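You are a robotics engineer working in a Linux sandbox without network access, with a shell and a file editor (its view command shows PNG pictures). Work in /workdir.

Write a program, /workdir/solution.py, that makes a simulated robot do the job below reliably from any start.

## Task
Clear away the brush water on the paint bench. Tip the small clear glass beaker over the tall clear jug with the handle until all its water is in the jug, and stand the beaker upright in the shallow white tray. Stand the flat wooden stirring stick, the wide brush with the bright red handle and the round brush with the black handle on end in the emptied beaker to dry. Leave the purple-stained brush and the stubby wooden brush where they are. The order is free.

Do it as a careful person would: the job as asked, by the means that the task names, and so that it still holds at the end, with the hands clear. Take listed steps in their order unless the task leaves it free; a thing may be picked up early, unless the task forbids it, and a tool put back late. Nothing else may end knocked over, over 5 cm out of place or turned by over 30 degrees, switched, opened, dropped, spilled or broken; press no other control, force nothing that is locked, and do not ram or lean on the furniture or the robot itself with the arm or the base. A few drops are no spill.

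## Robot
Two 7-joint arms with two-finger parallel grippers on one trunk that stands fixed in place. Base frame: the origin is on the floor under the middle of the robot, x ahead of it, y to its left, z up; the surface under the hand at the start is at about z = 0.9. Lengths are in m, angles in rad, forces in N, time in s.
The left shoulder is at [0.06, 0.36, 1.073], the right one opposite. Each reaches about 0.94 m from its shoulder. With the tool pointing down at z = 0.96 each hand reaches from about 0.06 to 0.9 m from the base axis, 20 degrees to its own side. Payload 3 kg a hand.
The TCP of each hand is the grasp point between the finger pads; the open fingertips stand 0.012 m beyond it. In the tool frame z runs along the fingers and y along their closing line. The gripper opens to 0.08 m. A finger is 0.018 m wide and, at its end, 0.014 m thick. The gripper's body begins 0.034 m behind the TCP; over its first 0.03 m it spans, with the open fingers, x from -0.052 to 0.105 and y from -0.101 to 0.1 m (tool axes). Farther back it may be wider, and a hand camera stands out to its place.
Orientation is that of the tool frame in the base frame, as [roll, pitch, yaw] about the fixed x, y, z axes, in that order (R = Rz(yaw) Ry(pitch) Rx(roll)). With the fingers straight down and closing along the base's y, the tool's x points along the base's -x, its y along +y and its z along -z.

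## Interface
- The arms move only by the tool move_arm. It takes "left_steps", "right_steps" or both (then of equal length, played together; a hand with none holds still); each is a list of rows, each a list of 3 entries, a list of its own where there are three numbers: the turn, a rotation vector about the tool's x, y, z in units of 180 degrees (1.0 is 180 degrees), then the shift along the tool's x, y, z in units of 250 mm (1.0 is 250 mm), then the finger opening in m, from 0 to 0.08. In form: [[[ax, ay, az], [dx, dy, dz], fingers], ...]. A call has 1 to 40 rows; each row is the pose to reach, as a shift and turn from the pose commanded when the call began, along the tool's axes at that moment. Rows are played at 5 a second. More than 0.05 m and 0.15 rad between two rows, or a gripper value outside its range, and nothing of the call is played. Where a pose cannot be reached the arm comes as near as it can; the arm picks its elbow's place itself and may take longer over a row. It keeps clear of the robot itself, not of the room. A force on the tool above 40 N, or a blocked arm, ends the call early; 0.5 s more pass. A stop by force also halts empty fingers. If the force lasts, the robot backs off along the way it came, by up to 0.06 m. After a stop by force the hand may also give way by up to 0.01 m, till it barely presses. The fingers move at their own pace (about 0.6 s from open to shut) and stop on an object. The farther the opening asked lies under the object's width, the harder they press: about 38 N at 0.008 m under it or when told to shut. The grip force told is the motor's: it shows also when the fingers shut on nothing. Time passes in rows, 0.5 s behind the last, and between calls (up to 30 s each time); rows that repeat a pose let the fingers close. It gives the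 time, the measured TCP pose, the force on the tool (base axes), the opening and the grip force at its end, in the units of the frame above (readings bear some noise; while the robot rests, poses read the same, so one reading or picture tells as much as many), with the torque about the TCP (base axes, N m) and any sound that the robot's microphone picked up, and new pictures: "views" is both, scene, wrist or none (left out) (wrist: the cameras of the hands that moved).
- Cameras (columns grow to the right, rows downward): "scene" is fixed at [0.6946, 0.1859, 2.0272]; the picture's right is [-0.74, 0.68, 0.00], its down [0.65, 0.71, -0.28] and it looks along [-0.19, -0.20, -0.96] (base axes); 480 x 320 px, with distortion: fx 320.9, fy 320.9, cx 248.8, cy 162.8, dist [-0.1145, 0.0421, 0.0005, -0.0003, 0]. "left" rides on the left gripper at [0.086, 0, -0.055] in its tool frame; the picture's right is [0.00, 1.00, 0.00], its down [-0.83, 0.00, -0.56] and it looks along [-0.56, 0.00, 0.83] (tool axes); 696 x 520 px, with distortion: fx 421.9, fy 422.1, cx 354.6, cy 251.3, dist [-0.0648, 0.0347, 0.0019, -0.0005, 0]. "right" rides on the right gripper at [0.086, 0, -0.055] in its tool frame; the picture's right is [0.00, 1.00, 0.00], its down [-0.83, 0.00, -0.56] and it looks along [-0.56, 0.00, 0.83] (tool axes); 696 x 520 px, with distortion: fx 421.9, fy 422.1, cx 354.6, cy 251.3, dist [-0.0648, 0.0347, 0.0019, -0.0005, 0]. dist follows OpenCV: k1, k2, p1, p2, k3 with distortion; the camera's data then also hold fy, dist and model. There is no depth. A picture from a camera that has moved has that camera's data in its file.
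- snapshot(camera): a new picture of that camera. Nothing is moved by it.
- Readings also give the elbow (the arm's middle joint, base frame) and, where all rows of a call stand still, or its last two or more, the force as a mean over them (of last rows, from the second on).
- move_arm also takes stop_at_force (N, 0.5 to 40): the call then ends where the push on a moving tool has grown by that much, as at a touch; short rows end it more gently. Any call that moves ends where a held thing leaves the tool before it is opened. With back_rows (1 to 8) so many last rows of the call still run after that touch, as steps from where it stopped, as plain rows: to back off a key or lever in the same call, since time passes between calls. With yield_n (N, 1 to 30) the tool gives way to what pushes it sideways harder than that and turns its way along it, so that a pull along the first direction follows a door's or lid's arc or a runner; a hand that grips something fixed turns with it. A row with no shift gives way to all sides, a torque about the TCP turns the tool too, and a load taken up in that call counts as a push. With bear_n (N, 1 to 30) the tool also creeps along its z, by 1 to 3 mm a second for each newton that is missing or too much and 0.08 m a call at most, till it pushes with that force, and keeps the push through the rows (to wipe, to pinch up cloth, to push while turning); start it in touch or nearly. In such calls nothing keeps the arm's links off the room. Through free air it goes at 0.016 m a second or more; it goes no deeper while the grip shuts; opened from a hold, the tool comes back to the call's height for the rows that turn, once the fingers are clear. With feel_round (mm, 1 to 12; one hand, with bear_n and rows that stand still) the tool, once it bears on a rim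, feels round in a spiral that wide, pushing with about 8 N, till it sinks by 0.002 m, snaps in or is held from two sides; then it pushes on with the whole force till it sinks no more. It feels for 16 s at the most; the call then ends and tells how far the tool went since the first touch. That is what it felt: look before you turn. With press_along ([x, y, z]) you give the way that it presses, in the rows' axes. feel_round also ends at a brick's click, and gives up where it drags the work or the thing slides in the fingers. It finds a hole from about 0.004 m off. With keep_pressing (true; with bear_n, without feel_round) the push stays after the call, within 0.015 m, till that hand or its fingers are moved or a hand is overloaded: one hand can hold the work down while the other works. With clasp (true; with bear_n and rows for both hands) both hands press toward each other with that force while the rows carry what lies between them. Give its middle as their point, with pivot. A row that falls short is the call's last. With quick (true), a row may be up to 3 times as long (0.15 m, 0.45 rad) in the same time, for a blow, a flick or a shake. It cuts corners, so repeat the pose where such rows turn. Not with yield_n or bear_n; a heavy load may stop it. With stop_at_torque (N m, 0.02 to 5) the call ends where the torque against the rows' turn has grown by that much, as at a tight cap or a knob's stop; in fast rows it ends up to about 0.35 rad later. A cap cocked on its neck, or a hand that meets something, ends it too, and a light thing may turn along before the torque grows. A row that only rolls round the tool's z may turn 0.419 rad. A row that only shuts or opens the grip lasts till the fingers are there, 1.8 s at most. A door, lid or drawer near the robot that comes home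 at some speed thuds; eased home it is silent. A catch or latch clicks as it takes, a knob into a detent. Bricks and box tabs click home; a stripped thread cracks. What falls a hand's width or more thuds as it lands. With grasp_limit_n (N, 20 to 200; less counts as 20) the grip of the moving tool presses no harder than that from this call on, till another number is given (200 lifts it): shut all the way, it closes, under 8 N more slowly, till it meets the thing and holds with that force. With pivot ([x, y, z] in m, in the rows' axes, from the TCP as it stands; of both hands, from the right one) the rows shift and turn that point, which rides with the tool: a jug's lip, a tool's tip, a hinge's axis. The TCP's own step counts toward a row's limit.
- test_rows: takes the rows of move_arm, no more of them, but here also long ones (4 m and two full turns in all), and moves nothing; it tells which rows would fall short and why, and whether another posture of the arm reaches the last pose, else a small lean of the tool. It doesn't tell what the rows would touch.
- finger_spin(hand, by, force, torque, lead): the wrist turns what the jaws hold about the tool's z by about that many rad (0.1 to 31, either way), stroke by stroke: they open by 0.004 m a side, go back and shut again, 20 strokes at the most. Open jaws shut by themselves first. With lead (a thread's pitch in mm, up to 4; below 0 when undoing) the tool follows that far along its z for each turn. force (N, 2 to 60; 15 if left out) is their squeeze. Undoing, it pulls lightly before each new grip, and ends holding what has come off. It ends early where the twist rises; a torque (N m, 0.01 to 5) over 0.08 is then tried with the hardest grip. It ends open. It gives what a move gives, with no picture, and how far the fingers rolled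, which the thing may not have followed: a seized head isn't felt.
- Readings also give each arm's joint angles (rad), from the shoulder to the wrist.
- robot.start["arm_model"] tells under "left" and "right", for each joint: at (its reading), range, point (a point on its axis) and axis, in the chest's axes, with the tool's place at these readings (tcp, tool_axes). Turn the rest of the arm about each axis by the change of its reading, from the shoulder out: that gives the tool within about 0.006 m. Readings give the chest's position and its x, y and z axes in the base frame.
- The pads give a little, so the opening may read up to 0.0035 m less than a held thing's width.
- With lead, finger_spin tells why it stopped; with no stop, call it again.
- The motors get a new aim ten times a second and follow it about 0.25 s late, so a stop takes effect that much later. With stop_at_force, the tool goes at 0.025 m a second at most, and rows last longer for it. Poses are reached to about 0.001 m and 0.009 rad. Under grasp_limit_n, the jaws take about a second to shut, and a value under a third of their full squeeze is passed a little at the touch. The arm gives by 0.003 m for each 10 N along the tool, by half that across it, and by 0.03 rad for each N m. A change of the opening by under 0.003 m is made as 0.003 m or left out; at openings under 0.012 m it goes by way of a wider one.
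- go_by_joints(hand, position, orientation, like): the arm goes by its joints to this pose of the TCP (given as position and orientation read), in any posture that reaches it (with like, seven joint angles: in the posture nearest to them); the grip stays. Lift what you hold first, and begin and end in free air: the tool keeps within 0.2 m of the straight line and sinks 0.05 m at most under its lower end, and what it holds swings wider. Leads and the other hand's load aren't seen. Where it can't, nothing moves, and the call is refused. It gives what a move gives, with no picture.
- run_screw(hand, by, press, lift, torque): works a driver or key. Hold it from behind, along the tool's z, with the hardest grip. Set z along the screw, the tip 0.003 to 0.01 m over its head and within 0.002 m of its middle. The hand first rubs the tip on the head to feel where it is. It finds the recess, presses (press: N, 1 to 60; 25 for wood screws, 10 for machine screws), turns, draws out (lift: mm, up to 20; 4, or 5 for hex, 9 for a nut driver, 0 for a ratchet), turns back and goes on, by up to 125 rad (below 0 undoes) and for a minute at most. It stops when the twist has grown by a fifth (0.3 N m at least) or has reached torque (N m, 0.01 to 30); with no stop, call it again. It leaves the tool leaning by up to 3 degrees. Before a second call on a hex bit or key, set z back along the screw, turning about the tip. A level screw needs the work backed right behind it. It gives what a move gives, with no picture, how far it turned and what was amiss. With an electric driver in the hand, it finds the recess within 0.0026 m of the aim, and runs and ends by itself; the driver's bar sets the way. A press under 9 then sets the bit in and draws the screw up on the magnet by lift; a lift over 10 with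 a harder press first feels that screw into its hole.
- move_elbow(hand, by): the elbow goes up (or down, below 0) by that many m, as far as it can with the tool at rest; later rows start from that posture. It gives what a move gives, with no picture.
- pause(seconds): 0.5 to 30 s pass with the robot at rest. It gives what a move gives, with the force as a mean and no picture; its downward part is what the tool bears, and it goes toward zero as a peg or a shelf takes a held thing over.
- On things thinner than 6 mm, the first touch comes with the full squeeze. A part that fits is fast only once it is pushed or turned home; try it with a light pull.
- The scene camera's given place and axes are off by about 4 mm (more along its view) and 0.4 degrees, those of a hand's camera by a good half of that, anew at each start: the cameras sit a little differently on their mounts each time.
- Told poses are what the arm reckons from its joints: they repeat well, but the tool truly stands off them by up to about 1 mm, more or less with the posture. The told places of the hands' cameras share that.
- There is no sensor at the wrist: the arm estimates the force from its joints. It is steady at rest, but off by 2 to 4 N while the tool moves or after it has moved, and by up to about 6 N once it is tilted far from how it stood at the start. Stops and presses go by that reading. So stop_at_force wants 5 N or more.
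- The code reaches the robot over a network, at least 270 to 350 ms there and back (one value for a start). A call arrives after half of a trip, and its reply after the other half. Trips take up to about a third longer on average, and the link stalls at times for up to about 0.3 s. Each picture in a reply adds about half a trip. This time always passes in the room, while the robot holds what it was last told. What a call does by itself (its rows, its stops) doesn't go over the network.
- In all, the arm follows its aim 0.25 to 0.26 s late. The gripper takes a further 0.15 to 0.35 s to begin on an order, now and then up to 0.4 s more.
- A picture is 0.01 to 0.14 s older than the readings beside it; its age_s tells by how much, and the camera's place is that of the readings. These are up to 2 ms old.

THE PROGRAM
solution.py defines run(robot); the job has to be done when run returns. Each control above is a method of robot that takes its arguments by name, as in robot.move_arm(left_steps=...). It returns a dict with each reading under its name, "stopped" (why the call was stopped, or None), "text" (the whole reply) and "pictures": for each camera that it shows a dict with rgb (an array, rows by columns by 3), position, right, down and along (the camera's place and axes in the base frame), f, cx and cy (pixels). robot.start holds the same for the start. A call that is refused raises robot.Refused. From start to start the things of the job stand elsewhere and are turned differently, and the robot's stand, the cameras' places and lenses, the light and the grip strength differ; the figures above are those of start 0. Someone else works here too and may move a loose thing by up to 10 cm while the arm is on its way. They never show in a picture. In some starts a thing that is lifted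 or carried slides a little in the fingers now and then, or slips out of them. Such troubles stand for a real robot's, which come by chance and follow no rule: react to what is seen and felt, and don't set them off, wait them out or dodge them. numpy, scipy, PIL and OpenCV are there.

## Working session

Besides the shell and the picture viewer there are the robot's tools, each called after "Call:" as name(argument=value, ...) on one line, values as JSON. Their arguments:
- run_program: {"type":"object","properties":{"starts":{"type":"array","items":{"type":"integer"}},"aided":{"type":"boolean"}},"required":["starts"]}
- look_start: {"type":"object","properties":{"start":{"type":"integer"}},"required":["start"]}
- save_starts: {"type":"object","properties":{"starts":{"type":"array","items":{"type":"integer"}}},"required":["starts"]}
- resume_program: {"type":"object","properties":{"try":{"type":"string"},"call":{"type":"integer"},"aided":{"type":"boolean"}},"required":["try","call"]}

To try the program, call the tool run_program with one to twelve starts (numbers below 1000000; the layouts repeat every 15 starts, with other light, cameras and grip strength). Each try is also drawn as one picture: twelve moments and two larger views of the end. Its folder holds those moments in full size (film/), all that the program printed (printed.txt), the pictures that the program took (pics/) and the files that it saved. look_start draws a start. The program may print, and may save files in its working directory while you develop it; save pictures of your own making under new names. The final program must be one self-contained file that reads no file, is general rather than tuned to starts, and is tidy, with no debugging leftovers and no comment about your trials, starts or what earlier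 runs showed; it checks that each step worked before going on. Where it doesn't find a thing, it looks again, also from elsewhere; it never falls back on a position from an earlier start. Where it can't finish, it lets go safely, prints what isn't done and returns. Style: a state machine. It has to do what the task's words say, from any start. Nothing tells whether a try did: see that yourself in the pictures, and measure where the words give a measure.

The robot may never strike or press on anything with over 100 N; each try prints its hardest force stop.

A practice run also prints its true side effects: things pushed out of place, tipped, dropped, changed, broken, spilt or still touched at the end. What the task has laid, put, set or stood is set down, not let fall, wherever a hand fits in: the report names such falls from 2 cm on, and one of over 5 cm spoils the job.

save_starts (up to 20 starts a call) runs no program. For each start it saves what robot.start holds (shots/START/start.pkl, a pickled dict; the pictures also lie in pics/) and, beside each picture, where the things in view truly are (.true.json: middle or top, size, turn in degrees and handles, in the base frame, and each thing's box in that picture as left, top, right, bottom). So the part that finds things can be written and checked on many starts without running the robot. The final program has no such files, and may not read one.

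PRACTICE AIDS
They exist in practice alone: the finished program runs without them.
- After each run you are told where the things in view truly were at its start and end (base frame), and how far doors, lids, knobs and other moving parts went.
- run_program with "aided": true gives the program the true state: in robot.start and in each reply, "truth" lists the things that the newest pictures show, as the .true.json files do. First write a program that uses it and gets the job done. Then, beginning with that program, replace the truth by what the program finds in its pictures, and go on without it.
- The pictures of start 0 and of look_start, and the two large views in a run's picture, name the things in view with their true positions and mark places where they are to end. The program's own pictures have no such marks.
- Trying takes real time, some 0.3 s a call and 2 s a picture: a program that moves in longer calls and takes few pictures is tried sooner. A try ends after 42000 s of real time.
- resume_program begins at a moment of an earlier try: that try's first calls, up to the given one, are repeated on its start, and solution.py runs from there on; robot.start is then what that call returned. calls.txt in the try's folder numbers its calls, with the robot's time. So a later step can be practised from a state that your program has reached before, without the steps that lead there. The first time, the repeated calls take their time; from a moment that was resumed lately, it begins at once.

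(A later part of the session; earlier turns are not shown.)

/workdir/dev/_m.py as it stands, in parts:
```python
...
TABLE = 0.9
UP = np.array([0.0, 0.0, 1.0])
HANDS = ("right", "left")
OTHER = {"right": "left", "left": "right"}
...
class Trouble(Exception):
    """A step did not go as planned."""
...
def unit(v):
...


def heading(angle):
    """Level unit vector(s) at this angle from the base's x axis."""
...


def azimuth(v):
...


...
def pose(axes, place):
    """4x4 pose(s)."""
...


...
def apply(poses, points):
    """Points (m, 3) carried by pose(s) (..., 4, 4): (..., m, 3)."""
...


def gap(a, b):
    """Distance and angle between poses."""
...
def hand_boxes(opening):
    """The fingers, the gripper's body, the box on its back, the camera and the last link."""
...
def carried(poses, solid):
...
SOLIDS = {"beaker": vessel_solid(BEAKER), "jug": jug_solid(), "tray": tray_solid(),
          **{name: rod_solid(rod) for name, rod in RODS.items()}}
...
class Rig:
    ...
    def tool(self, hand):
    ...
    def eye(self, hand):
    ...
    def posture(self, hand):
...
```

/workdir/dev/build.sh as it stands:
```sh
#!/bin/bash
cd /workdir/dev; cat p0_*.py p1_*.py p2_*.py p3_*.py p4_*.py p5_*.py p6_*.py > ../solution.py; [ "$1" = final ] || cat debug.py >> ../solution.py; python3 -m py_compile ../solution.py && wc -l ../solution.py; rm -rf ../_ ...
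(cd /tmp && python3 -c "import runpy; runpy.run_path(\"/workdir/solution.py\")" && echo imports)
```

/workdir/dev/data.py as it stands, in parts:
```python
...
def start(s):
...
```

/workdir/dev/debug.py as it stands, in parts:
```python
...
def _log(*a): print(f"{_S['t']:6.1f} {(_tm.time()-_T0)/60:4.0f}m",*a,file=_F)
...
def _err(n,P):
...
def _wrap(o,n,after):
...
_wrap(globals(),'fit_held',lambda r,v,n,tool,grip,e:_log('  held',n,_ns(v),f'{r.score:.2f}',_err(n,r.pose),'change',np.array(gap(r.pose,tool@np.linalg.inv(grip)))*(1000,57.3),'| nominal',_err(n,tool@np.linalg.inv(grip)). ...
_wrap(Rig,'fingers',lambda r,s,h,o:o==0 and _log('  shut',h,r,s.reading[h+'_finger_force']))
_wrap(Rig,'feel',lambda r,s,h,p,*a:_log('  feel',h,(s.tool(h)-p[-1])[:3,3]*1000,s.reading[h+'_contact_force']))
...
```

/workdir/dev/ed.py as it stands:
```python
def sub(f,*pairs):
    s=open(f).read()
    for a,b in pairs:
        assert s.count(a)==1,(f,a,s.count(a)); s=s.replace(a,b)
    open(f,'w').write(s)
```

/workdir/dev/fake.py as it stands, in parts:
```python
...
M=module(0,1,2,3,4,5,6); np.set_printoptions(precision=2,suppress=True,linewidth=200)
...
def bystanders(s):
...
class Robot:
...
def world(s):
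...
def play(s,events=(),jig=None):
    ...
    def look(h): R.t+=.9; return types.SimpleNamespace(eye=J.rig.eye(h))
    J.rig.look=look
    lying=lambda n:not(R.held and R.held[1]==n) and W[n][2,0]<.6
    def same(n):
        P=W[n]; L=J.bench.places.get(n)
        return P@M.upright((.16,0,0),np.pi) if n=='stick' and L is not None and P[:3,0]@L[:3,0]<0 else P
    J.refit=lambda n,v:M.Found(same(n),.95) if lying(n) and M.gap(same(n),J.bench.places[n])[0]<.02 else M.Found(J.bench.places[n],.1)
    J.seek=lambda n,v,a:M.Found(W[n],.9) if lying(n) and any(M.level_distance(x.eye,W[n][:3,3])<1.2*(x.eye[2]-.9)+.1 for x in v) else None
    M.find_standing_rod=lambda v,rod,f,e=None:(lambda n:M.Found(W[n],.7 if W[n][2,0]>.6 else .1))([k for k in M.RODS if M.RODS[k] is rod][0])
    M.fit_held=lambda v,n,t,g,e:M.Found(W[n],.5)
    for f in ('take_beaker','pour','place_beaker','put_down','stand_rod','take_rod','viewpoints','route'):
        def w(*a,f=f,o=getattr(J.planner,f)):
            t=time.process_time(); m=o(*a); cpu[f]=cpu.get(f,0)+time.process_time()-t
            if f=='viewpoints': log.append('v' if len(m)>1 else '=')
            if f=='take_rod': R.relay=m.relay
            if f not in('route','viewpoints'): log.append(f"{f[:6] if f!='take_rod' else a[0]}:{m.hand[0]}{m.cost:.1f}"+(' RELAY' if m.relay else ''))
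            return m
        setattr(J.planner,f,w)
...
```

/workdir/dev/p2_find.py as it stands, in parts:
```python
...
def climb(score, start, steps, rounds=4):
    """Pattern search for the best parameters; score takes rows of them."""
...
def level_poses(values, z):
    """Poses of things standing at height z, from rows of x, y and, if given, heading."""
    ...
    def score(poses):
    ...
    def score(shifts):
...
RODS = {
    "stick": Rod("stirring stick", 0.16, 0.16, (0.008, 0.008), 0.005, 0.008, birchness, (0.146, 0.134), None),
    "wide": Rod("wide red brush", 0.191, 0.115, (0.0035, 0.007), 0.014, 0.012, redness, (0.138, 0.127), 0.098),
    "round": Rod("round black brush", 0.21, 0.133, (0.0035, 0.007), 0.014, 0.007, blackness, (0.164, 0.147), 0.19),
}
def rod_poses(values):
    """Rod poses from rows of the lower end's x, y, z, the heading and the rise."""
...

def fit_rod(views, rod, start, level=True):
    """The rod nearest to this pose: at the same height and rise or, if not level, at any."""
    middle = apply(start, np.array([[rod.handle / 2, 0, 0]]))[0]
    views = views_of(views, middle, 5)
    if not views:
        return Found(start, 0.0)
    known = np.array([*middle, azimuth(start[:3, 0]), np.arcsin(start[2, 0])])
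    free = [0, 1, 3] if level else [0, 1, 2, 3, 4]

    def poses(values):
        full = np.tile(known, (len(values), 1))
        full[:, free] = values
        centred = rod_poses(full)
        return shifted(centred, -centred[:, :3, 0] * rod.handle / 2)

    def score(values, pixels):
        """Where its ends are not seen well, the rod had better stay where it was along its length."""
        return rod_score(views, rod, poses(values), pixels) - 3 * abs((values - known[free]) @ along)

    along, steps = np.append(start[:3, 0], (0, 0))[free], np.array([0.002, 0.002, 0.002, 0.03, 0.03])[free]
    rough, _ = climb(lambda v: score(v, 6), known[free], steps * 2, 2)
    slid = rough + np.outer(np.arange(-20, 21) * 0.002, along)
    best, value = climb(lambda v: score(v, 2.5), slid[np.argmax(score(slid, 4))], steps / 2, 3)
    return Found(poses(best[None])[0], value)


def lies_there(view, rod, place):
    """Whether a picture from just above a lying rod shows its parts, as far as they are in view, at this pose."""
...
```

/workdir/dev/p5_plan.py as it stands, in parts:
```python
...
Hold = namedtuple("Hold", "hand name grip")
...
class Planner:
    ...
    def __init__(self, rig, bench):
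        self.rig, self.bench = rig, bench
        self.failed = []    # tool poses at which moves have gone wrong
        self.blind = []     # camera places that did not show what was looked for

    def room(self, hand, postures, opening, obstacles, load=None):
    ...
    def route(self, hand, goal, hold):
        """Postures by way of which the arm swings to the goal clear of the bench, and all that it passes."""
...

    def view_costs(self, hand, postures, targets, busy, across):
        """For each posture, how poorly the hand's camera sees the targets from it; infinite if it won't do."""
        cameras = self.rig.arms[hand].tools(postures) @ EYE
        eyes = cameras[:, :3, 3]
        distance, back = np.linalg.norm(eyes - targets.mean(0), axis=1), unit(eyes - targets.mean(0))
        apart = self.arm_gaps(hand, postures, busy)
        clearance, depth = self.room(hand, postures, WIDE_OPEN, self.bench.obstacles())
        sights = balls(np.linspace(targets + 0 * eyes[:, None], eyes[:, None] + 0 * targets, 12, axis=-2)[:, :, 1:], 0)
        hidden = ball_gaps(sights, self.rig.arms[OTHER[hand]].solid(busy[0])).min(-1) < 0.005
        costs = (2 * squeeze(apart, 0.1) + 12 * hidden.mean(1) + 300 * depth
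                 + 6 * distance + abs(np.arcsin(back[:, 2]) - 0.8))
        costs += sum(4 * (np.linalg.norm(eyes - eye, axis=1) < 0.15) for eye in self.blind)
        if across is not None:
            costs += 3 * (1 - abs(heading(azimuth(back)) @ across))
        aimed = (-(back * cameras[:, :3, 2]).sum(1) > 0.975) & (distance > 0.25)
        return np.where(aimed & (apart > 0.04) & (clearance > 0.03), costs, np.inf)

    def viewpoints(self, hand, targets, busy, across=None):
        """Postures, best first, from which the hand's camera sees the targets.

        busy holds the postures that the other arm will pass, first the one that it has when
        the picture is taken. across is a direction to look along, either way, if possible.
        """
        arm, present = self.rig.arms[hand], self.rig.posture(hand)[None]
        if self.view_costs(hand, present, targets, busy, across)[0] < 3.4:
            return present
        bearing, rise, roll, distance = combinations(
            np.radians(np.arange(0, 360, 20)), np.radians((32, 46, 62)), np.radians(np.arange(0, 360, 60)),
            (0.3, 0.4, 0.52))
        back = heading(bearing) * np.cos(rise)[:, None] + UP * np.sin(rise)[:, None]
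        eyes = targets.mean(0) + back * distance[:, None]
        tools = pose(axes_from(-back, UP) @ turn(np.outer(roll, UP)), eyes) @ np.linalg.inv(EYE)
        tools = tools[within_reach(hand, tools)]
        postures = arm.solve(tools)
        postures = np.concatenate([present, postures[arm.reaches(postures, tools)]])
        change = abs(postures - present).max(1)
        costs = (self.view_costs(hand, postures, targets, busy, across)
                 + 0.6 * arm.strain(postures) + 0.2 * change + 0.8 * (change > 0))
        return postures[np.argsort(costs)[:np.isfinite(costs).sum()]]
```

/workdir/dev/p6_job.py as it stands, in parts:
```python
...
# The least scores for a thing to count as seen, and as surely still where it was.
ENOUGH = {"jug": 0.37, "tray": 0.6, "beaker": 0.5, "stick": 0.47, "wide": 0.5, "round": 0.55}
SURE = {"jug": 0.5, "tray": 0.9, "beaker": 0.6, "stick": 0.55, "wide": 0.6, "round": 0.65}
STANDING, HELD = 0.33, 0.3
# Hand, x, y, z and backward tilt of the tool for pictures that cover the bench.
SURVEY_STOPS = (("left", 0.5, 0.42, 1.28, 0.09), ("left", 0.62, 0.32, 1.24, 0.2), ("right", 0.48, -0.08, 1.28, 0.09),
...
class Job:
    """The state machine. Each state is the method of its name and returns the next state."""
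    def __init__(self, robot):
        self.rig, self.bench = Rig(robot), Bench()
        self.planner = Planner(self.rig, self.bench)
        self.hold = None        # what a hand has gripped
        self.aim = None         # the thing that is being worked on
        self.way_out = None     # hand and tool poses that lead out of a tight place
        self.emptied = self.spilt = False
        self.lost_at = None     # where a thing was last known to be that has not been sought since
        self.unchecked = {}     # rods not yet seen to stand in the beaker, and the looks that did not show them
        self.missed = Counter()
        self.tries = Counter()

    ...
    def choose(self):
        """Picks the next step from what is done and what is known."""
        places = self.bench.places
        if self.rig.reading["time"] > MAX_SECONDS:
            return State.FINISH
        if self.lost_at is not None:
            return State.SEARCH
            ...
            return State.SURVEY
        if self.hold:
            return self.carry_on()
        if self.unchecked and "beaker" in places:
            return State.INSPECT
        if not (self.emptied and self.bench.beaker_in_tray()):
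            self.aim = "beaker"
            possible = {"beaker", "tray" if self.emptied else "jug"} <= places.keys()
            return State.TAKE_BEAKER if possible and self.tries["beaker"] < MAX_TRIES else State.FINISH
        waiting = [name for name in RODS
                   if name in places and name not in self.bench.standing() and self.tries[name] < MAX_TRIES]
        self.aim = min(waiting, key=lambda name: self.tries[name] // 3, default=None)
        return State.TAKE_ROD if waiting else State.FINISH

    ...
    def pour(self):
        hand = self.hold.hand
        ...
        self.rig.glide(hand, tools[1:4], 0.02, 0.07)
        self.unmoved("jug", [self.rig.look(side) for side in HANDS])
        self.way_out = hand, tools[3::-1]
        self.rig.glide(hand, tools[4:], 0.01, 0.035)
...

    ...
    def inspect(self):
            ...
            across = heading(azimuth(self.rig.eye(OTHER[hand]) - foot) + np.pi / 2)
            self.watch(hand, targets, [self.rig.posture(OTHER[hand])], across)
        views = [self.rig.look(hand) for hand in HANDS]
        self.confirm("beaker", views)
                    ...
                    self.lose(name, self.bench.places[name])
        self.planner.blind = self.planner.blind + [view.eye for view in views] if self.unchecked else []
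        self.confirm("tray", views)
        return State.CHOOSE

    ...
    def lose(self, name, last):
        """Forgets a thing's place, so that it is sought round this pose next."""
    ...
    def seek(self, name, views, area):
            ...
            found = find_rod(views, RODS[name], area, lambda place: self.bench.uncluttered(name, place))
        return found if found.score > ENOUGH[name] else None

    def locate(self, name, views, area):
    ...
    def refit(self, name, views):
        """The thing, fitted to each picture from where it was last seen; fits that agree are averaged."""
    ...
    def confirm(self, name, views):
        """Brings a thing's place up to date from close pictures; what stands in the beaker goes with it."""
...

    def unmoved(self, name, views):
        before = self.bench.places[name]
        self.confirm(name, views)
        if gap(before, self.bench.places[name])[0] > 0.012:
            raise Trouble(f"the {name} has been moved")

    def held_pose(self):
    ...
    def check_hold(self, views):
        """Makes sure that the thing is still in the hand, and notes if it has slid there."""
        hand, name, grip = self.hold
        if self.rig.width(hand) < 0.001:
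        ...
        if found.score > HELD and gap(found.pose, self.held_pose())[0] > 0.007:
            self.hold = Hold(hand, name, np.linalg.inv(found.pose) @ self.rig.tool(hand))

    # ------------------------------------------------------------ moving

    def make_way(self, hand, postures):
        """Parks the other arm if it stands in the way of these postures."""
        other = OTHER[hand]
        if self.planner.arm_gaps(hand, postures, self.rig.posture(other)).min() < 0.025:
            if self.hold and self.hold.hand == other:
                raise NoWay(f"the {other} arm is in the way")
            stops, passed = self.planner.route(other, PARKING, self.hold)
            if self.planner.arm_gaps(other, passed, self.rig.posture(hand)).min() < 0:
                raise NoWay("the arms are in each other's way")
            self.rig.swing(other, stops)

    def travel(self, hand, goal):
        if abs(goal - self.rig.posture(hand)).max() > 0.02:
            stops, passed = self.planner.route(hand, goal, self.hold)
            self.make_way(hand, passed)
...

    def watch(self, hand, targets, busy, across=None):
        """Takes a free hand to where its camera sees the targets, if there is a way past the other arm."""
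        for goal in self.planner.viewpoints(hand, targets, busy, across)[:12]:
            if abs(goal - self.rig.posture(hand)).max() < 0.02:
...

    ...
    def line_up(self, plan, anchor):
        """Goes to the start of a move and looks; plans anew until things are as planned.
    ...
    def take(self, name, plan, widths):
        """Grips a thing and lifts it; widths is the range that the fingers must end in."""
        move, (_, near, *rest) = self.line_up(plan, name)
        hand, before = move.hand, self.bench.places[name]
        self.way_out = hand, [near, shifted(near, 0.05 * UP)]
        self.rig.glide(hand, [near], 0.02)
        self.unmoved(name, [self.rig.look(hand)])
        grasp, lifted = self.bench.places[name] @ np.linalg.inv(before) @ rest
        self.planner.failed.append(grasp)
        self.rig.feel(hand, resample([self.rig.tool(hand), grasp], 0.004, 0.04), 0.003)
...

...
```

View /workdir/work/a.png

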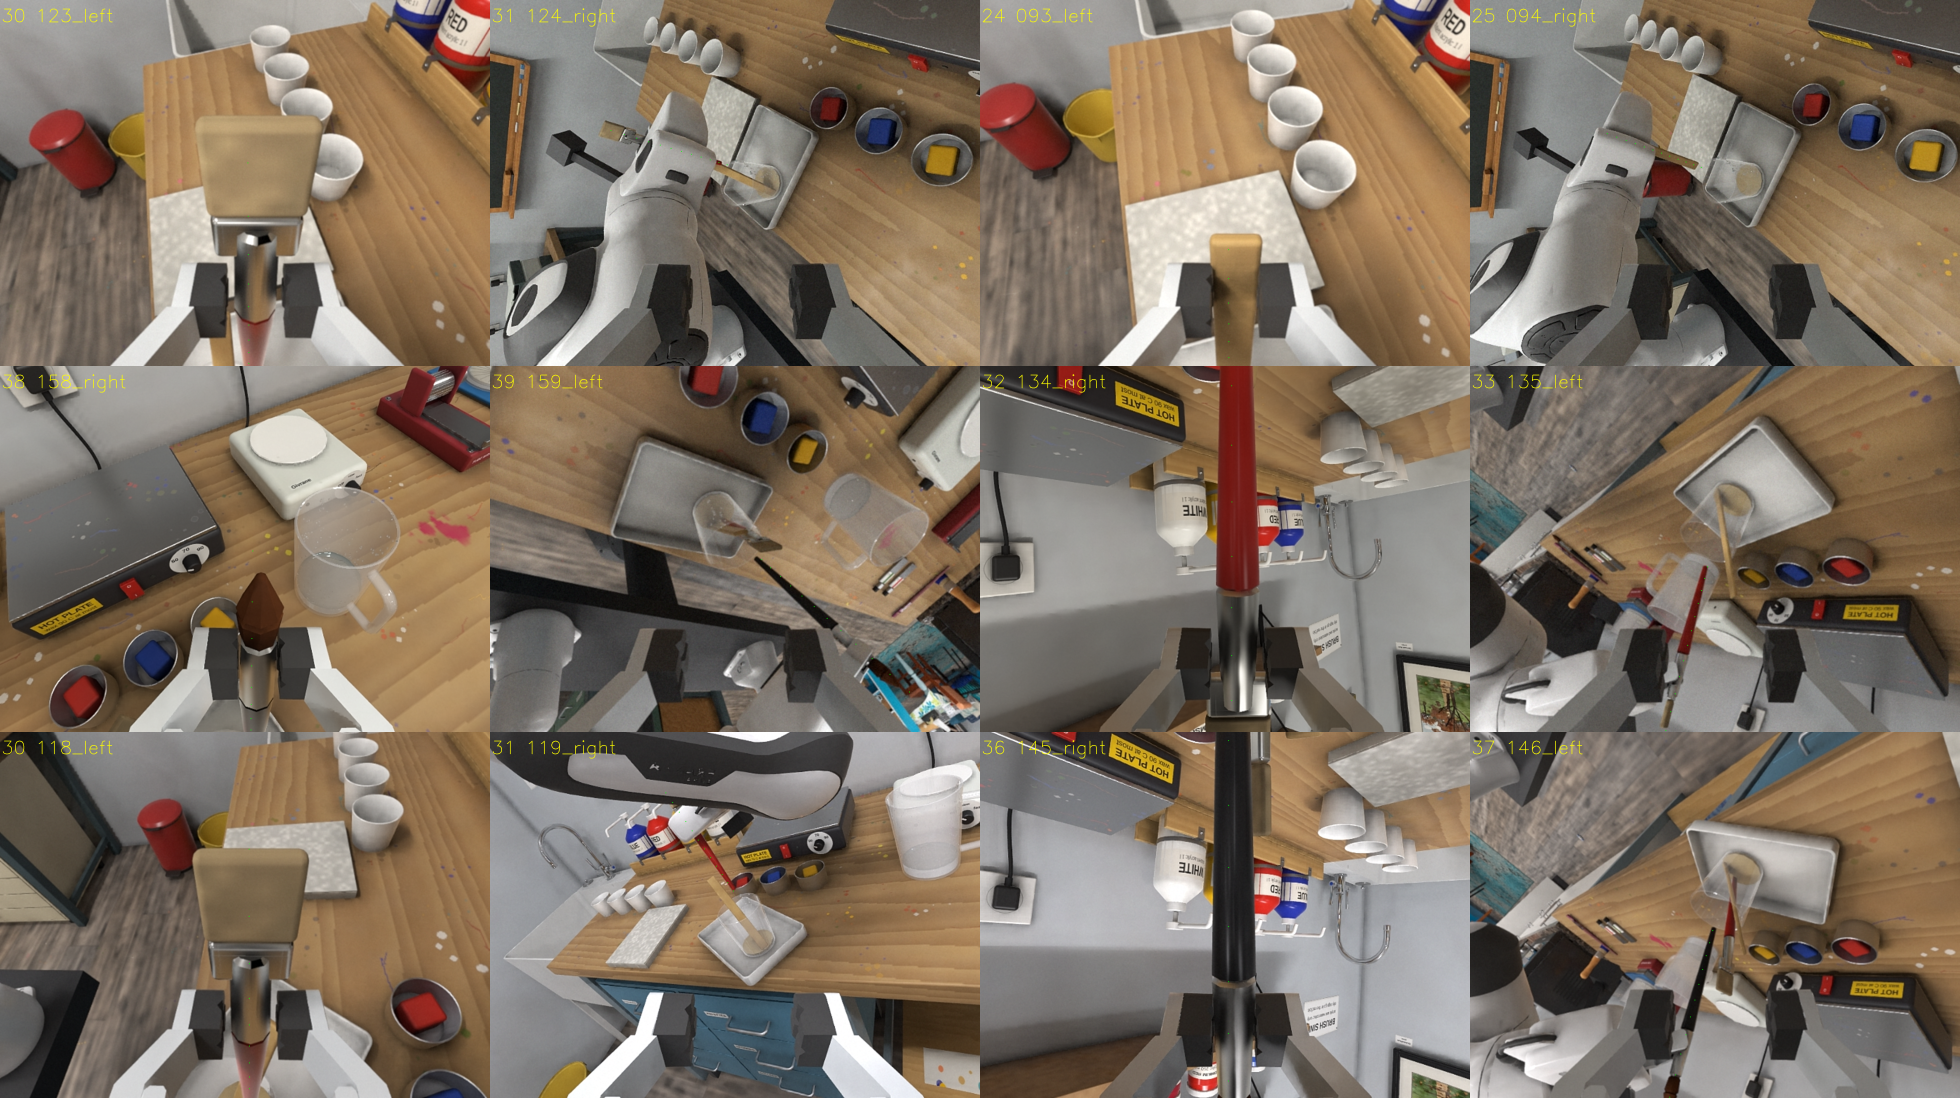

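```bash
cd /workdir/dev; python3 - <<'E'
from ed import sub
sub('p6_job.py',
('"stick": 0.47, "wide": 0.5, "round": 0.55}','"stick": 0.45, "wide": 0.5, "round": 0.55}'),
('''        self.missed = Counter()
''','''        self.doubted = {}       # where things were thought to be when a close look did not show them
        self.missed = Counter()
'''),
('''        return found if found.score > ENOUGH[name] else None
''','''        return found if found.score > ENOUGH[name] - 0.03 * self.missed[name] else None
'''),
('''        self.unmoved("jug", [self.rig.look(side) for side in HANDS])
''','''        before = self.bench.places["jug"]
        self.confirm("jug", [self.rig.look(side) for side in HANDS])
        if gap(before, self.bench.places["jug"])[0] > 0.012:
            raise Trouble("the jug has been moved")
'''),
('''    def unmoved(self, name, views):
        before = self.bench.places[name]
        self.confirm(name, views)
        if gap(before, self.bench.places[name])[0] > 0.012:
            raise Trouble(f"the {name} has been moved")
''','''    def last_look(self, name, view):
        """Makes sure that a thing is still right under the hand, unless a search has settled that doubt before."""
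        place = self.bench.places[name]
        if name in RODS:
            shown = lies_there(view, RODS[name], place)
        else:
            found = self.refit(name, [view])
            shown = found.score > CLOSE and gap(found.pose, place)[0] < 0.012
        middle = carried(place, SOLIDS[name])[:, :3].mean(0)
        if not shown and np.linalg.norm(middle - self.doubted.get(name, 0)) > 0.012:
            self.doubted[name] = middle
            self.lose(name, place)
            raise Trouble(f"the {name} is not under the hand")
'''),
('STANDING, HELD = 0.33, 0.3\n','CLOSE, STANDING, HELD = 0.35, 0.33, 0.3    # the same for things seen from very near, in the beaker and in a hand\n'),
('''        """Makes sure that the thing is still in the hand, and notes if it has slid there."""
''','''        """Makes sure that the thing is still in the hand, notes if it has slid there and tells whether it was seen."""
'''),
('''            self.hold = Hold(hand, name, np.linalg.inv(found.pose) @ self.rig.tool(hand))
''','''            self.hold = Hold(hand, name, np.linalg.inv(found.pose) @ self.rig.tool(hand))
        return found.score > HELD

    def oversee(self, move, goal):
        """Both cameras' pictures of the held thing above this goal; a rod that doesn't show is sought from other sides."""
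        hand, name, _ = self.hold
        marks = np.outer((0.01, 0.05, 0.09), (1, 0, 0)) if name in RODS else 0.03 * UP[None]
        targets = np.concatenate([goal + np.outer((0.02, 0.08), UP), apply(self.held_pose(), marks)])
        across = self.rig.tool(hand)[:3, 1] if name in RODS else None
        blind = []
        while len(blind) < (3 if name in RODS else 1):
            self.watch(OTHER[hand], targets, move.postures[move.ready:], across, blind)
            views = [self.rig.look(hand), self.rig.look(OTHER[hand])]
            if self.check_hold(views):
                break
            blind.append(views[1].eye)
        return views
'''),
('''            if self.hold:
                targets = np.array([before[:3, 3] + 0.02 * UP, before[:3, 3] + 0.08 * UP,
                                    move.route[move.ready, :3, 3] + 0.03 * UP])
                across = self.rig.tool(move.hand)[:3, 1] if self.hold.name in RODS else None
                self.watch(OTHER[move.hand], targets, move.postures[move.ready:], across)
            views = [self.rig.look(move.hand)]
            if self.hold:
                views.append(self.rig.look(OTHER[move.hand]))
                self.check_hold(views)
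            self.confirm(anchor, views)
''','''            self.confirm(anchor, self.oversee(move, before[:3, 3]) if self.hold else [self.rig.look(move.hand)])
'''),
('''        move, (_, near, *rest) = self.line_up(plan, name)
        hand, before = move.hand, self.bench.places[name]
''','''        move, (_, near, grasp, lifted) = self.line_up(plan, name)
        hand = move.hand
'''),
('''        self.unmoved(name, [self.rig.look(hand)])
        grasp, lifted = self.bench.places[name] @ np.linalg.inv(before) @ rest
''','''        self.last_look(name, self.rig.look(hand))
'''),
('''    def watch(self, hand, targets, busy, across=None):''','''    def watch(self, hand, targets, busy, across, blind):'''),
('''self.planner.viewpoints(hand, targets, busy, across)[:12]''','''self.planner.viewpoints(hand, targets, busy, across, blind)[:12]'''),
('''[self.rig.posture(OTHER[hand])], across)
''','''[self.rig.posture(OTHER[hand])], across, self.blind)
'''),
('''        self.planner.blind = self.planner.blind + [view.eye for view in views] if self.unchecked else []
''','''        self.blind = self.blind + [view.eye for view in views] if self.unchecked else []
'''),
('''        self.doubted = {} ''','''        self.blind = []         # the camera places of those looks
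        self.doubted = {} '''),
)
sub('p5_plan.py',
('''        self.blind = []     # camera places that did not show what was looked for
''',''),
('def view_costs(self, hand, postures, targets, busy, across):','def view_costs(self, hand, postures, targets, busy, across, blind):'),
('for eye in self.blind)','for eye in blind)'),
('''            costs += 3 * (1 - abs(heading(azimuth(back)) @ across))''','''            costs += 3 * np.maximum(0.9 - abs(heading(azimuth(back)) @ across), 0)'''),
('def viewpoints(self, hand, targets, busy, across=None):','def viewpoints(self, hand, targets, busy, across, blind):'),
('''across is a direction to look along, either way, if possible.
''','''across is a direction to look along, either way, if possible,
        and blind holds camera places that have not shown what was looked for.
'''),
('if self.view_costs(hand, present, targets, busy, across)[0] < 3.4:','if self.view_costs(hand, present, targets, busy, across, blind)[0] < 3.4:'),
('costs = (self.view_costs(hand, postures, targets, busy, across)\n','costs = (self.view_costs(hand, postures, targets, busy, across, blind)\n'),
('np.radians((32, 46, 62))','np.radians((22, 34, 47, 62))'),
)
sub('p2_find.py',
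('''def fit_rod(views, rod, start, level=True):
    """The rod nearest to this pose: at the same height and rise or, if not level, at any."""
''','''def fit_rod(views, rod, start):
    """The lying rod nearest to this pose."""
'''),
('''    known = np.array([*middle, azimuth(start[:3, 0]), np.arcsin(start[2, 0])])
    free = [0, 1, 3] if level else [0, 1, 2, 3, 4]

    def poses(values):
        full = np.tile(known, (len(values), 1))
        full[:, free] = values
        centred = rod_poses(full)
''','''    known = np.array([*middle[:2], azimuth(start[:3, 0])])

    def poses(values):
        centred = level_poses(values, TABLE + rod.thickness / 2)
'''),
('(values - known[free]) @ along','(values - known) @ along'),
('''    along, steps = np.append(start[:3, 0], (0, 0))[free], np.array([0.002, 0.002, 0.002, 0.03, 0.03])[free]
    rough, _ = climb(lambda v: score(v, 6), known[free], steps * 2, 2)
''','''    along, steps = heading(known[2]), np.array([0.002, 0.002, 0.03])
    rough, _ = climb(lambda v: score(v, 6), known, steps * 2, 2)
'''))
sub('fake.py',('''    M.fit_held=''','''    M.lies_there=lambda v,rod,P:(lambda n:lying(n) and M.gap(same(n),P)[0]<.02)([k for k in M.RODS if M.RODS[k] is rod][0])
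    M.fit_held='''))
sub('debug.py',('''_wrap(Rig,'fingers',''','''_wrap(globals(),'lies_there',lambda r,v,rod,P:(lambda n:_log('  near',n,v.n,r,_err(n,P)))([k for k in RODS if RODS[k] is rod][0]))
_wrap(Rig,'fingers','''))
E
cat > t27.py <<'E'
# would the watcher see the held rod? model-based occlusion with the hand's boxes
from fake import *
import fake
orig=M.Job.oversee
def ov(J,move,goal):
    v=orig(J,move,goal); h,n,g=J.hold
    if n in M.RODS:
        e=J.rig.eye(M.OTHER[h]); P=M.apply(J.held_pose(),np.outer(np.linspace(0,.11,12),(1,0,0))); T=np.linalg.inv(J.rig.tool(h))
        S=M.apply(T,np.linspace(P,e+0*P,80,axis=1).reshape(-1,3)).reshape(12,80,3); B=np.array(M.hand_boxes(.016))
        hid=((S[:,:,None]>B[:,0]-.005)&(S[:,:,None]<B[:,1]+.005)).all(-1).any((1,2)); d=e-P.mean(0)
        print(f'    {n} {h} hidden {hid.mean():.2f} dist {np.linalg.norm(d):.2f} rise {np.degrees(np.arcsin(M.unit(d)[2])):.0f} across {abs(M.unit(d)@J.rig.tool(h)[:3,1]):.2f}')
    return v
M.Job.oversee=ov
for s in eval(sys.argv[1]): play(s)
E
export OMP_NUM_THREADS=1; python3 t27.py 'range(0,15,2)' > /tmp/a0 & (sleep 2; python3 t27.py 'range(1,15,2)' > /tmp/a1); wait; cat /tmp/a0 /tmp/a1 | cut -c1-330
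```

```text
    stick left hidden 0.00 dist 0.40 rise 15 across 0.81
    wide right hidden 0.00 dist 0.27 rise 39 across 0.73
    round right hidden 0.00 dist 0.23 rise 46 across 0.46
0 () SURVEY take_b:r4.7 pour:r2.6 v place_:r0.8 v stick:l1.0 stand_:l0.6 v v = wide:r2.7 stand_:r2.0 v v = round:r2.1 stand_:r1.7 = v = <The job is done.> || robot 274 cpu 15 {'take_beaker': 2, 'viewpoints': 4, 'take_rod': 6, 'stand_rod': 1} {'arms': 39}
    stick left hidden 0.00 dist 0.40 rise 15 across 0.81
    wide right hidden 0.00 dist 0.27 rise 39 across 0.73
    round left hidden 0.00 dist 0.40 rise 15 across 0.67
2 () SURVEY take_b:r7.0 pour:r2.9 v place_:r2.6 v stick:l1.3 stand_:l0.7 v v = wide:r2.6 stand_:r2.0 v v = round:l3.5 stand_:l2.1 v v = <The job is done.> || robot 299 cpu 19 {'take_beaker': 2, 'viewpoints': 5, 'take_rod': 9, 'stand_rod': 1} {'arms': 28}
    stick left hidden 0.00 dist 0.40 rise 15 across 0.81
    wide left hidden 0.08 dist 0.51 rise 17 across 0.54
    round right hidden 0.00 dist 0.27 rise 13 across 0.90
4 () SURVEY take_b:r5.0 pour:r2.9 v place_:r0.9 v stick:l1.0 stand_:l0.6 v v = wide:r13.6 RELAY put_do:r0.8 wide:l3.5 stand_:l2.4 v v v round:r2.6 stand_:r1.9 v v = <The job is done.> || robot 314 cpu 12 {'take_beaker': 1, 'viewpoints': 4, 'take_rod': 4} {'arms': 32, 'llow wax tin': 1}
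    stick left hidden 0.00 dist 0.40 rise 15 across 0.81
    wide right hidden 0.00 dist 0.27 rise 39 across 0.73
    round right hidden 0.00 dist 0.36 rise 43 across 0.70
6 () SURVEY take_b:r4.5 pour:r1.1 v place_:r1.4 v stick:l2.3 stand_:l0.9 v v = wide:r12.6 RELAY put_do:r2.1 wide:r2.8 stand_:r2.0 v v = round:r3.4 stand_:r2.4 v v = <The job is done.> || robot 315 cpu 10 {'take_beaker': 1, 'viewpoints': 4, 'take_rod': 3} {'tained brush': 11, 'arms': 32}
    stick left hidden 0.00 dist 0.40 rise 15 across 0.81
    wide right hidden 0.00 dist 0.27 rise 39 across 0.73
    round left hidden 0.00 dist 0.40 rise 15 across 0.67
8 () SURVEY take_b:r4.6 pour:r2.7 v place_:r0.7 v stick:l0.9 stand_:l0.6 v v = wide:r3.6 stand_:r2.2 v v = round:l3.4 stand_:l2.0 v v = <The job is done.> || robot 289 cpu 14 {'take_beaker': 1, 'viewpoints': 4, 'take_rod': 7, 'stand_rod': 1} {'arms': 26}
    stick left hidden 0.00 dist 0.40 rise 15 across 0.81
    wide left hidden 0.00 dist 0.39 rise 15 across 0.54
    round right hidden 0.00 dist 0.27 rise 13 across 0.90
10 () SURVEY take_b:r6.7 pour:r3.1 v place_:r2.1 v stick:l1.0 stand_:l0.7 v v = wide:l8.7 stand_:l2.5 v v = round:r2.0 stand_:r1.7 v v = <The job is done.> || robot 271 cpu 11 {'take_beaker': 1, 'viewpoints': 5, 'take_rod': 3, 'stand_rod': 1} {'ent red tube': 18, 't green tube': 0, 'arms': 40}
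    stick left hidden 0.08 dist 0.37 rise 30 across 0.48
    wide right hidden 0.00 dist 0.28 rise 25 across 0.83
    round left hidden 0.00 dist 0.27 rise 39 across 0.76
12 () SURVEY take_b:l4.4 pour:l1.5 v place_:l1.2 v stick:l4.8 stand_:l0.7 v v = wide:r3.1 stand_:r2.4 v v = round:l4.0 stand_:l2.3 v v = <The job is done.> || robot 294 cpu 21 {'take_beaker': 4, 'viewpoints': 5, 'take_rod': 8, 'stand_rod': 2} {'arms': 43, 't green tube': 17}
    stick right hidden 0.00 dist 0.38 rise 28 across 0.88
    wide right hidden 0.00 dist 0.36 rise 29 across 0.80
    round right hidden 0.00 dist 0.42 rise 25 across 0.88
14 () SURVEY take_b:l5.1 pour:l1.2 v place_:l1.8 v stick:r13.0 RELAY put_do:r0.3 stick:r1.5 stand_:r1.3 v v = wide:r3.1 stand_:r2.6 v v = round:r3.8 stand_:r2.4 = v = <The job is done.> || robot 305 cpu 18 {'take_beaker': 3, 'viewpoints': 4, 'take_rod': 7, 'stand_rod': 1} {'tained brush': 12, 'arms': 43}
    stick left hidden 0.00 dist 0.39 rise 27 across 0.60
    wide left hidden 0.00 dist 0.52 rise 16 across 0.59
    round right hidden 0.00 dist 0.36 rise 42 across 0.69
1 () SURVEY take_b:r9.1 pour:r1.5 v place_:r5.5 v stick:l1.0 stand_:l0.7 v v = wide:l3.8 stand_:l2.5 v v v round:r5.1 stand_:r3.7 v v = <The job is done.> || robot 309 cpu 15 {'viewpoints': 5, 'take_rod': 7, 'stand_rod': 1} {'arms': 32}
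    stick left hidden 0.00 dist 0.40 rise 15 across 0.81
    wide right hidden 0.00 dist 0.36 rise 29 across 0.74
    round left hidden 0.00 dist 0.36 rise 29 across 0.70
3 () SURVEY take_b:r4.3 pour:r2.2 v place_:r0.8 v stick:l1.0 stand_:l0.6 v v = wide:r3.0 stand_:r2.1 v v = round:l3.9 stand_:l2.3 v v = <The job is done.> || robot 283 cpu 15 {'take_beaker': 2, 'viewpoints': 5, 'take_rod': 5, 'stand_rod': 1} {'arms': 36, 't green tube': 17}
    stick left hidden 0.00 dist 0.40 rise 15 across 0.81
    wide right hidden 0.00 dist 0.27 rise 14 across 0.85
    round left hidden 0.00 dist 0.37 rise 16 across 0.89
5 () SURVEY take_b:l5.6 pour:l2.4 v place_:l1.5 v stick:l1.2 stand_:l0.7 v v = wide:r4.3 stand_:r2.4 v v = round:l3.6 stand_:l3.0 v v = <The job is done.> || robot 280 cpu 17 {'take_beaker': 3, 'viewpoints': 4, 'take_rod': 6, 'stand_rod': 1} {'arms': 25, 't green tube': 17}
    stick left hidden 0.00 dist 0.40 rise 15 across 0.81
    wide right hidden 0.00 dist 0.27 rise 39 across 0.73
    round right hidden 0.00 dist 0.23 rise 46 across 0.46
7 () SURVEY take_b:r4.2 pour:r1.3 v place_:r1.1 v stick:l1.1 stand_:l0.7 v v = wide:r2.8 stand_:r2.0 v v = round:r2.4 stand_:r1.7 = v = <The job is done.> || robot 275 cpu 9 {'viewpoints': 3, 'take_rod': 3} {'ent red tube': 0, 'arms': 32}
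    stick left hidden 0.00 dist 0.40 rise 15 across 0.81
    wide right hidden 0.00 dist 0.27 rise 39 across 0.73
    round left hidden 0.00 dist 0.29 rise 13 across 0.92
9 () SURVEY take_b:r6.3 pour:r3.1 v place_:r2.1 v stick:l1.1 stand_:l0.7 v v = wide:r2.6 stand_:r2.0 v v = round:l3.7 stand_:l2.7 v v = <The job is done.> || robot 290 cpu 13 {'take_beaker': 1, 'viewpoints': 4, 'take_rod': 5, 'stand_rod': 1} {'arms': 35, 't green tube': 17, 'llow wax tin': 17}
    stick left hidden 0.00 dist 0.40 rise 15 across 0.81
    wide right hidden 0.00 dist 0.27 rise 39 across 0.73
    round right hidden 0.00 dist 0.23 rise 46 across 0.46
11 () SURVEY take_b:r3.9 pour:r1.0 v place_:r0.9 v stick:l1.3 stand_:l0.7 v v = wide:r2.7 stand_:r2.0 v v = round:r1.9 stand_:r1.7 = v = <The job is done.> || robot 279 cpu 12 {'viewpoints': 3, 'take_rod': 5, 'stand_rod': 1} {'arms': 44}
    stick left hidden 0.00 dist 0.40 rise 15 across 0.65
    wide right hidden 0.00 dist 0.28 rise 25 across 0.86
    round right hidden 0.00 dist 0.27 rise 14 across 0.76
13 () SURVEY take_b:r4.8 pour:r2.8 v place_:r0.9 v stick:l1.4 stand_:l0.8 v v = wide:r2.6 stand_:r2.1 v v = round:r2.2 stand_:r1.8 v v = <The job is done.> || robot 293 cpu 17 {'take_beaker': 4, 'viewpoints': 6, 'take_rod': 5, 'stand_rod': 1} {'arms': 37}
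```

```bash
cd /workdir/dev; V=1 python3 fake.py '[4,7]' | cut -c1-260; python3 - <<'E'
from fake import *
for s in (4,7):
    W,V=world(s); print({k:v[:3,3].round(3) for k,v in W.items()})
    for n,o in bystanders(s).items():
        if 'tin' in n or 'tube' in n: print(n,o[:,:3].min(0),o[:,:3].max(0))
E
```

```text
   yellow wax tin left 273 8 1000 [0.68 0.01 0.92] 0.034 None
   yellow wax tin left 274 4 1000 [0.68 0.01 0.92] 0.034 None
   yellow wax tin left 275 1 1000 [0.68 0.01 0.91] 0.034 None
   yellow wax tin left 276 1 35 [0.68 0.01 0.91] 0.0184 wide
   yellow wax tin left 277 1 35 [0.68 0.01 0.91] 0.0184 wide
   yellow wax tin left 278 1 35 [0.68 0.01 0.91] 0.0184 wide
   yellow wax tin left 279 1 35 [0.68 0.01 0.91] 0.0184 wide
4 () SURVEY take_b:r5.0 pour:r2.9 v place_:r0.9 v stick:l1.0 stand_:l0.6 v v = wide:r13.6 RELAY put_do:r0.8 wide:l3.5 stand_:l2.4 v v v round:r2.6 stand_:r1.9 v v = <The job is done.> || robot 318 cpu 16 {'take_beaker': 2, 'viewpoints': 5, 'take_rod': 6, 'stan
   nearly spent red tube right 585 6 1000 [ 0.53 -0.5   0.93] 0.034 None
   nearly spent red tube right 586 2 1000 [ 0.53 -0.5   0.93] 0.034 None
   nearly spent red tube right 587 0 1000 [ 0.53 -0.5   0.92] 0.034 None
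   nearly spent red tube right 588 0 1000 [ 0.53 -0.5   0.92] 0.034 None
   nearly spent red tube right 589 0 1000 [ 0.53 -0.5   0.92] 0.034 None
7 () SURVEY take_b:r4.2 pour:r1.3 v place_:r1.1 v stick:l1.1 stand_:l0.7 v v = wide:r2.8 stand_:r2.0 v v = round:r2.4 stand_:r1.7 = v = <The job is done.> || robot 279 cpu 14 {'take_beaker': 1, 'viewpoints': 5, 'take_rod': 4, 'stand_rod': 1} {'ent red tube': 0
{'beaker': array([ 0.55, -0.21,  0.9 ]), 'jug': array([ 0.71, -0.18,  0.9 ]), 'tray': array([0.61, 0.18, 0.9 ]), 'stick': array([ 0.49, -0.04,  0.9 ]), 'wide': array([ 0.49, -0.17,  0.91]), 'round': array([ 0.59, -0.33,  0.91])}
nearly spent red tube [ 0.6  -0.48  0.9 ] [ 0.72 -0.44  0.92]
nearly spent green tube [ 0.6  -0.42  0.9 ] [ 0.72 -0.38  0.92]
yellow wax tin [0.74 0.07 0.9 ] [0.8  0.13 0.94]
blue wax tin [0.74 0.15 0.9 ] [0.8  0.22 0.94]
red wax tin [0.74 0.24 0.9 ] [0.8  0.3  0.94]
{'beaker': array([ 0.76, -0.26,  0.9 ]), 'jug': array([ 0.7 , -0.09,  0.9 ]), 'tray': array([0.55, 0.28, 0.9 ]), 'stick': array([0.48, 0.05, 0.9 ]), 'wide': array([ 0.55, -0.12,  0.91]), 'round': array([ 0.46, -0.35,  0.91])}
nearly spent red tube [ 0.55 -0.48  0.9 ] [ 0.67 -0.44  0.92]
nearly spent green tube [ 0.55 -0.42  0.9 ] [ 0.67 -0.38  0.92]
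yellow wax tin [0.69 0.07 0.9 ] [0.75 0.13 0.94]
blue wax tin [0.69 0.15 0.9 ] [0.75 0.22 0.94]
red wax tin [0.69 0.24 0.9 ] [0.75 0.3  0.94]
```

```bash
cd /workdir/dev; ls; wc -l p*.py debug.py; cat build.sh; ls ../runs | tail -30
```

```text
_m.py
bak1
build.sh
cam.py
data.py
debug.py
e1.py
e2.py
e3.py
e4.py
ed.py
ev.py
ev2.py
ev3.py
ev4.py
fails.pkl
fake.py
kin.py
near.py
p0_head.py
p1_view.py
p2_find.py
p3_bench.py
p4_arm.py
p5_plan.py
p6_job.py
rv.py
sheet.py
smoke.py
t1.py
t10.py
t11.py
t12.py
t13.py
t14.py
t15.py
t16.py
t17.py
t18.py
t19.py
t2.py
t20.py
t21.py
t22.py
t23.py
t24.py
t25.py
t26.py
t27.py
t3.py
t4.py
t5.py
t6.py
t6b.py
t7.py
t8.py
t9.py
xlib.py
   163 p0_head.py
   104 p1_view.py
   436 p2_find.py
   116 p3_bench.py
   204 p4_arm.py
   369 p5_plan.py
   459 p6_job.py
    81 debug.py
  1932 total
#!/bin/bash
cd /workdir/dev; cat p0_*.py p1_*.py p2_*.py p3_*.py p4_*.py p5_*.py p6_*.py > ../solution.py; [ "$1" = final ] || cat debug.py >> ../solution.py; python3 -m py_compile ../solution.py && wc -l ../solution.py; rm -rf ../__pycache__
(cd /tmp && python3 -c "import runpy; runpy.run_path(\"/workdir/solution.py\")" && echo imports)
002_start0
003_start0
004_start0
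005_start15
006_start16
006_start17
006_start18
006_start19
006_start20
006_start21
006_start22
006_start23
006_start24
006_start25
006_start26
006_start27
007_start28
007_start29
008_start0
009_start0
010_start0
011_start31
011_start35
011_start36
011_start40
011_start44
```

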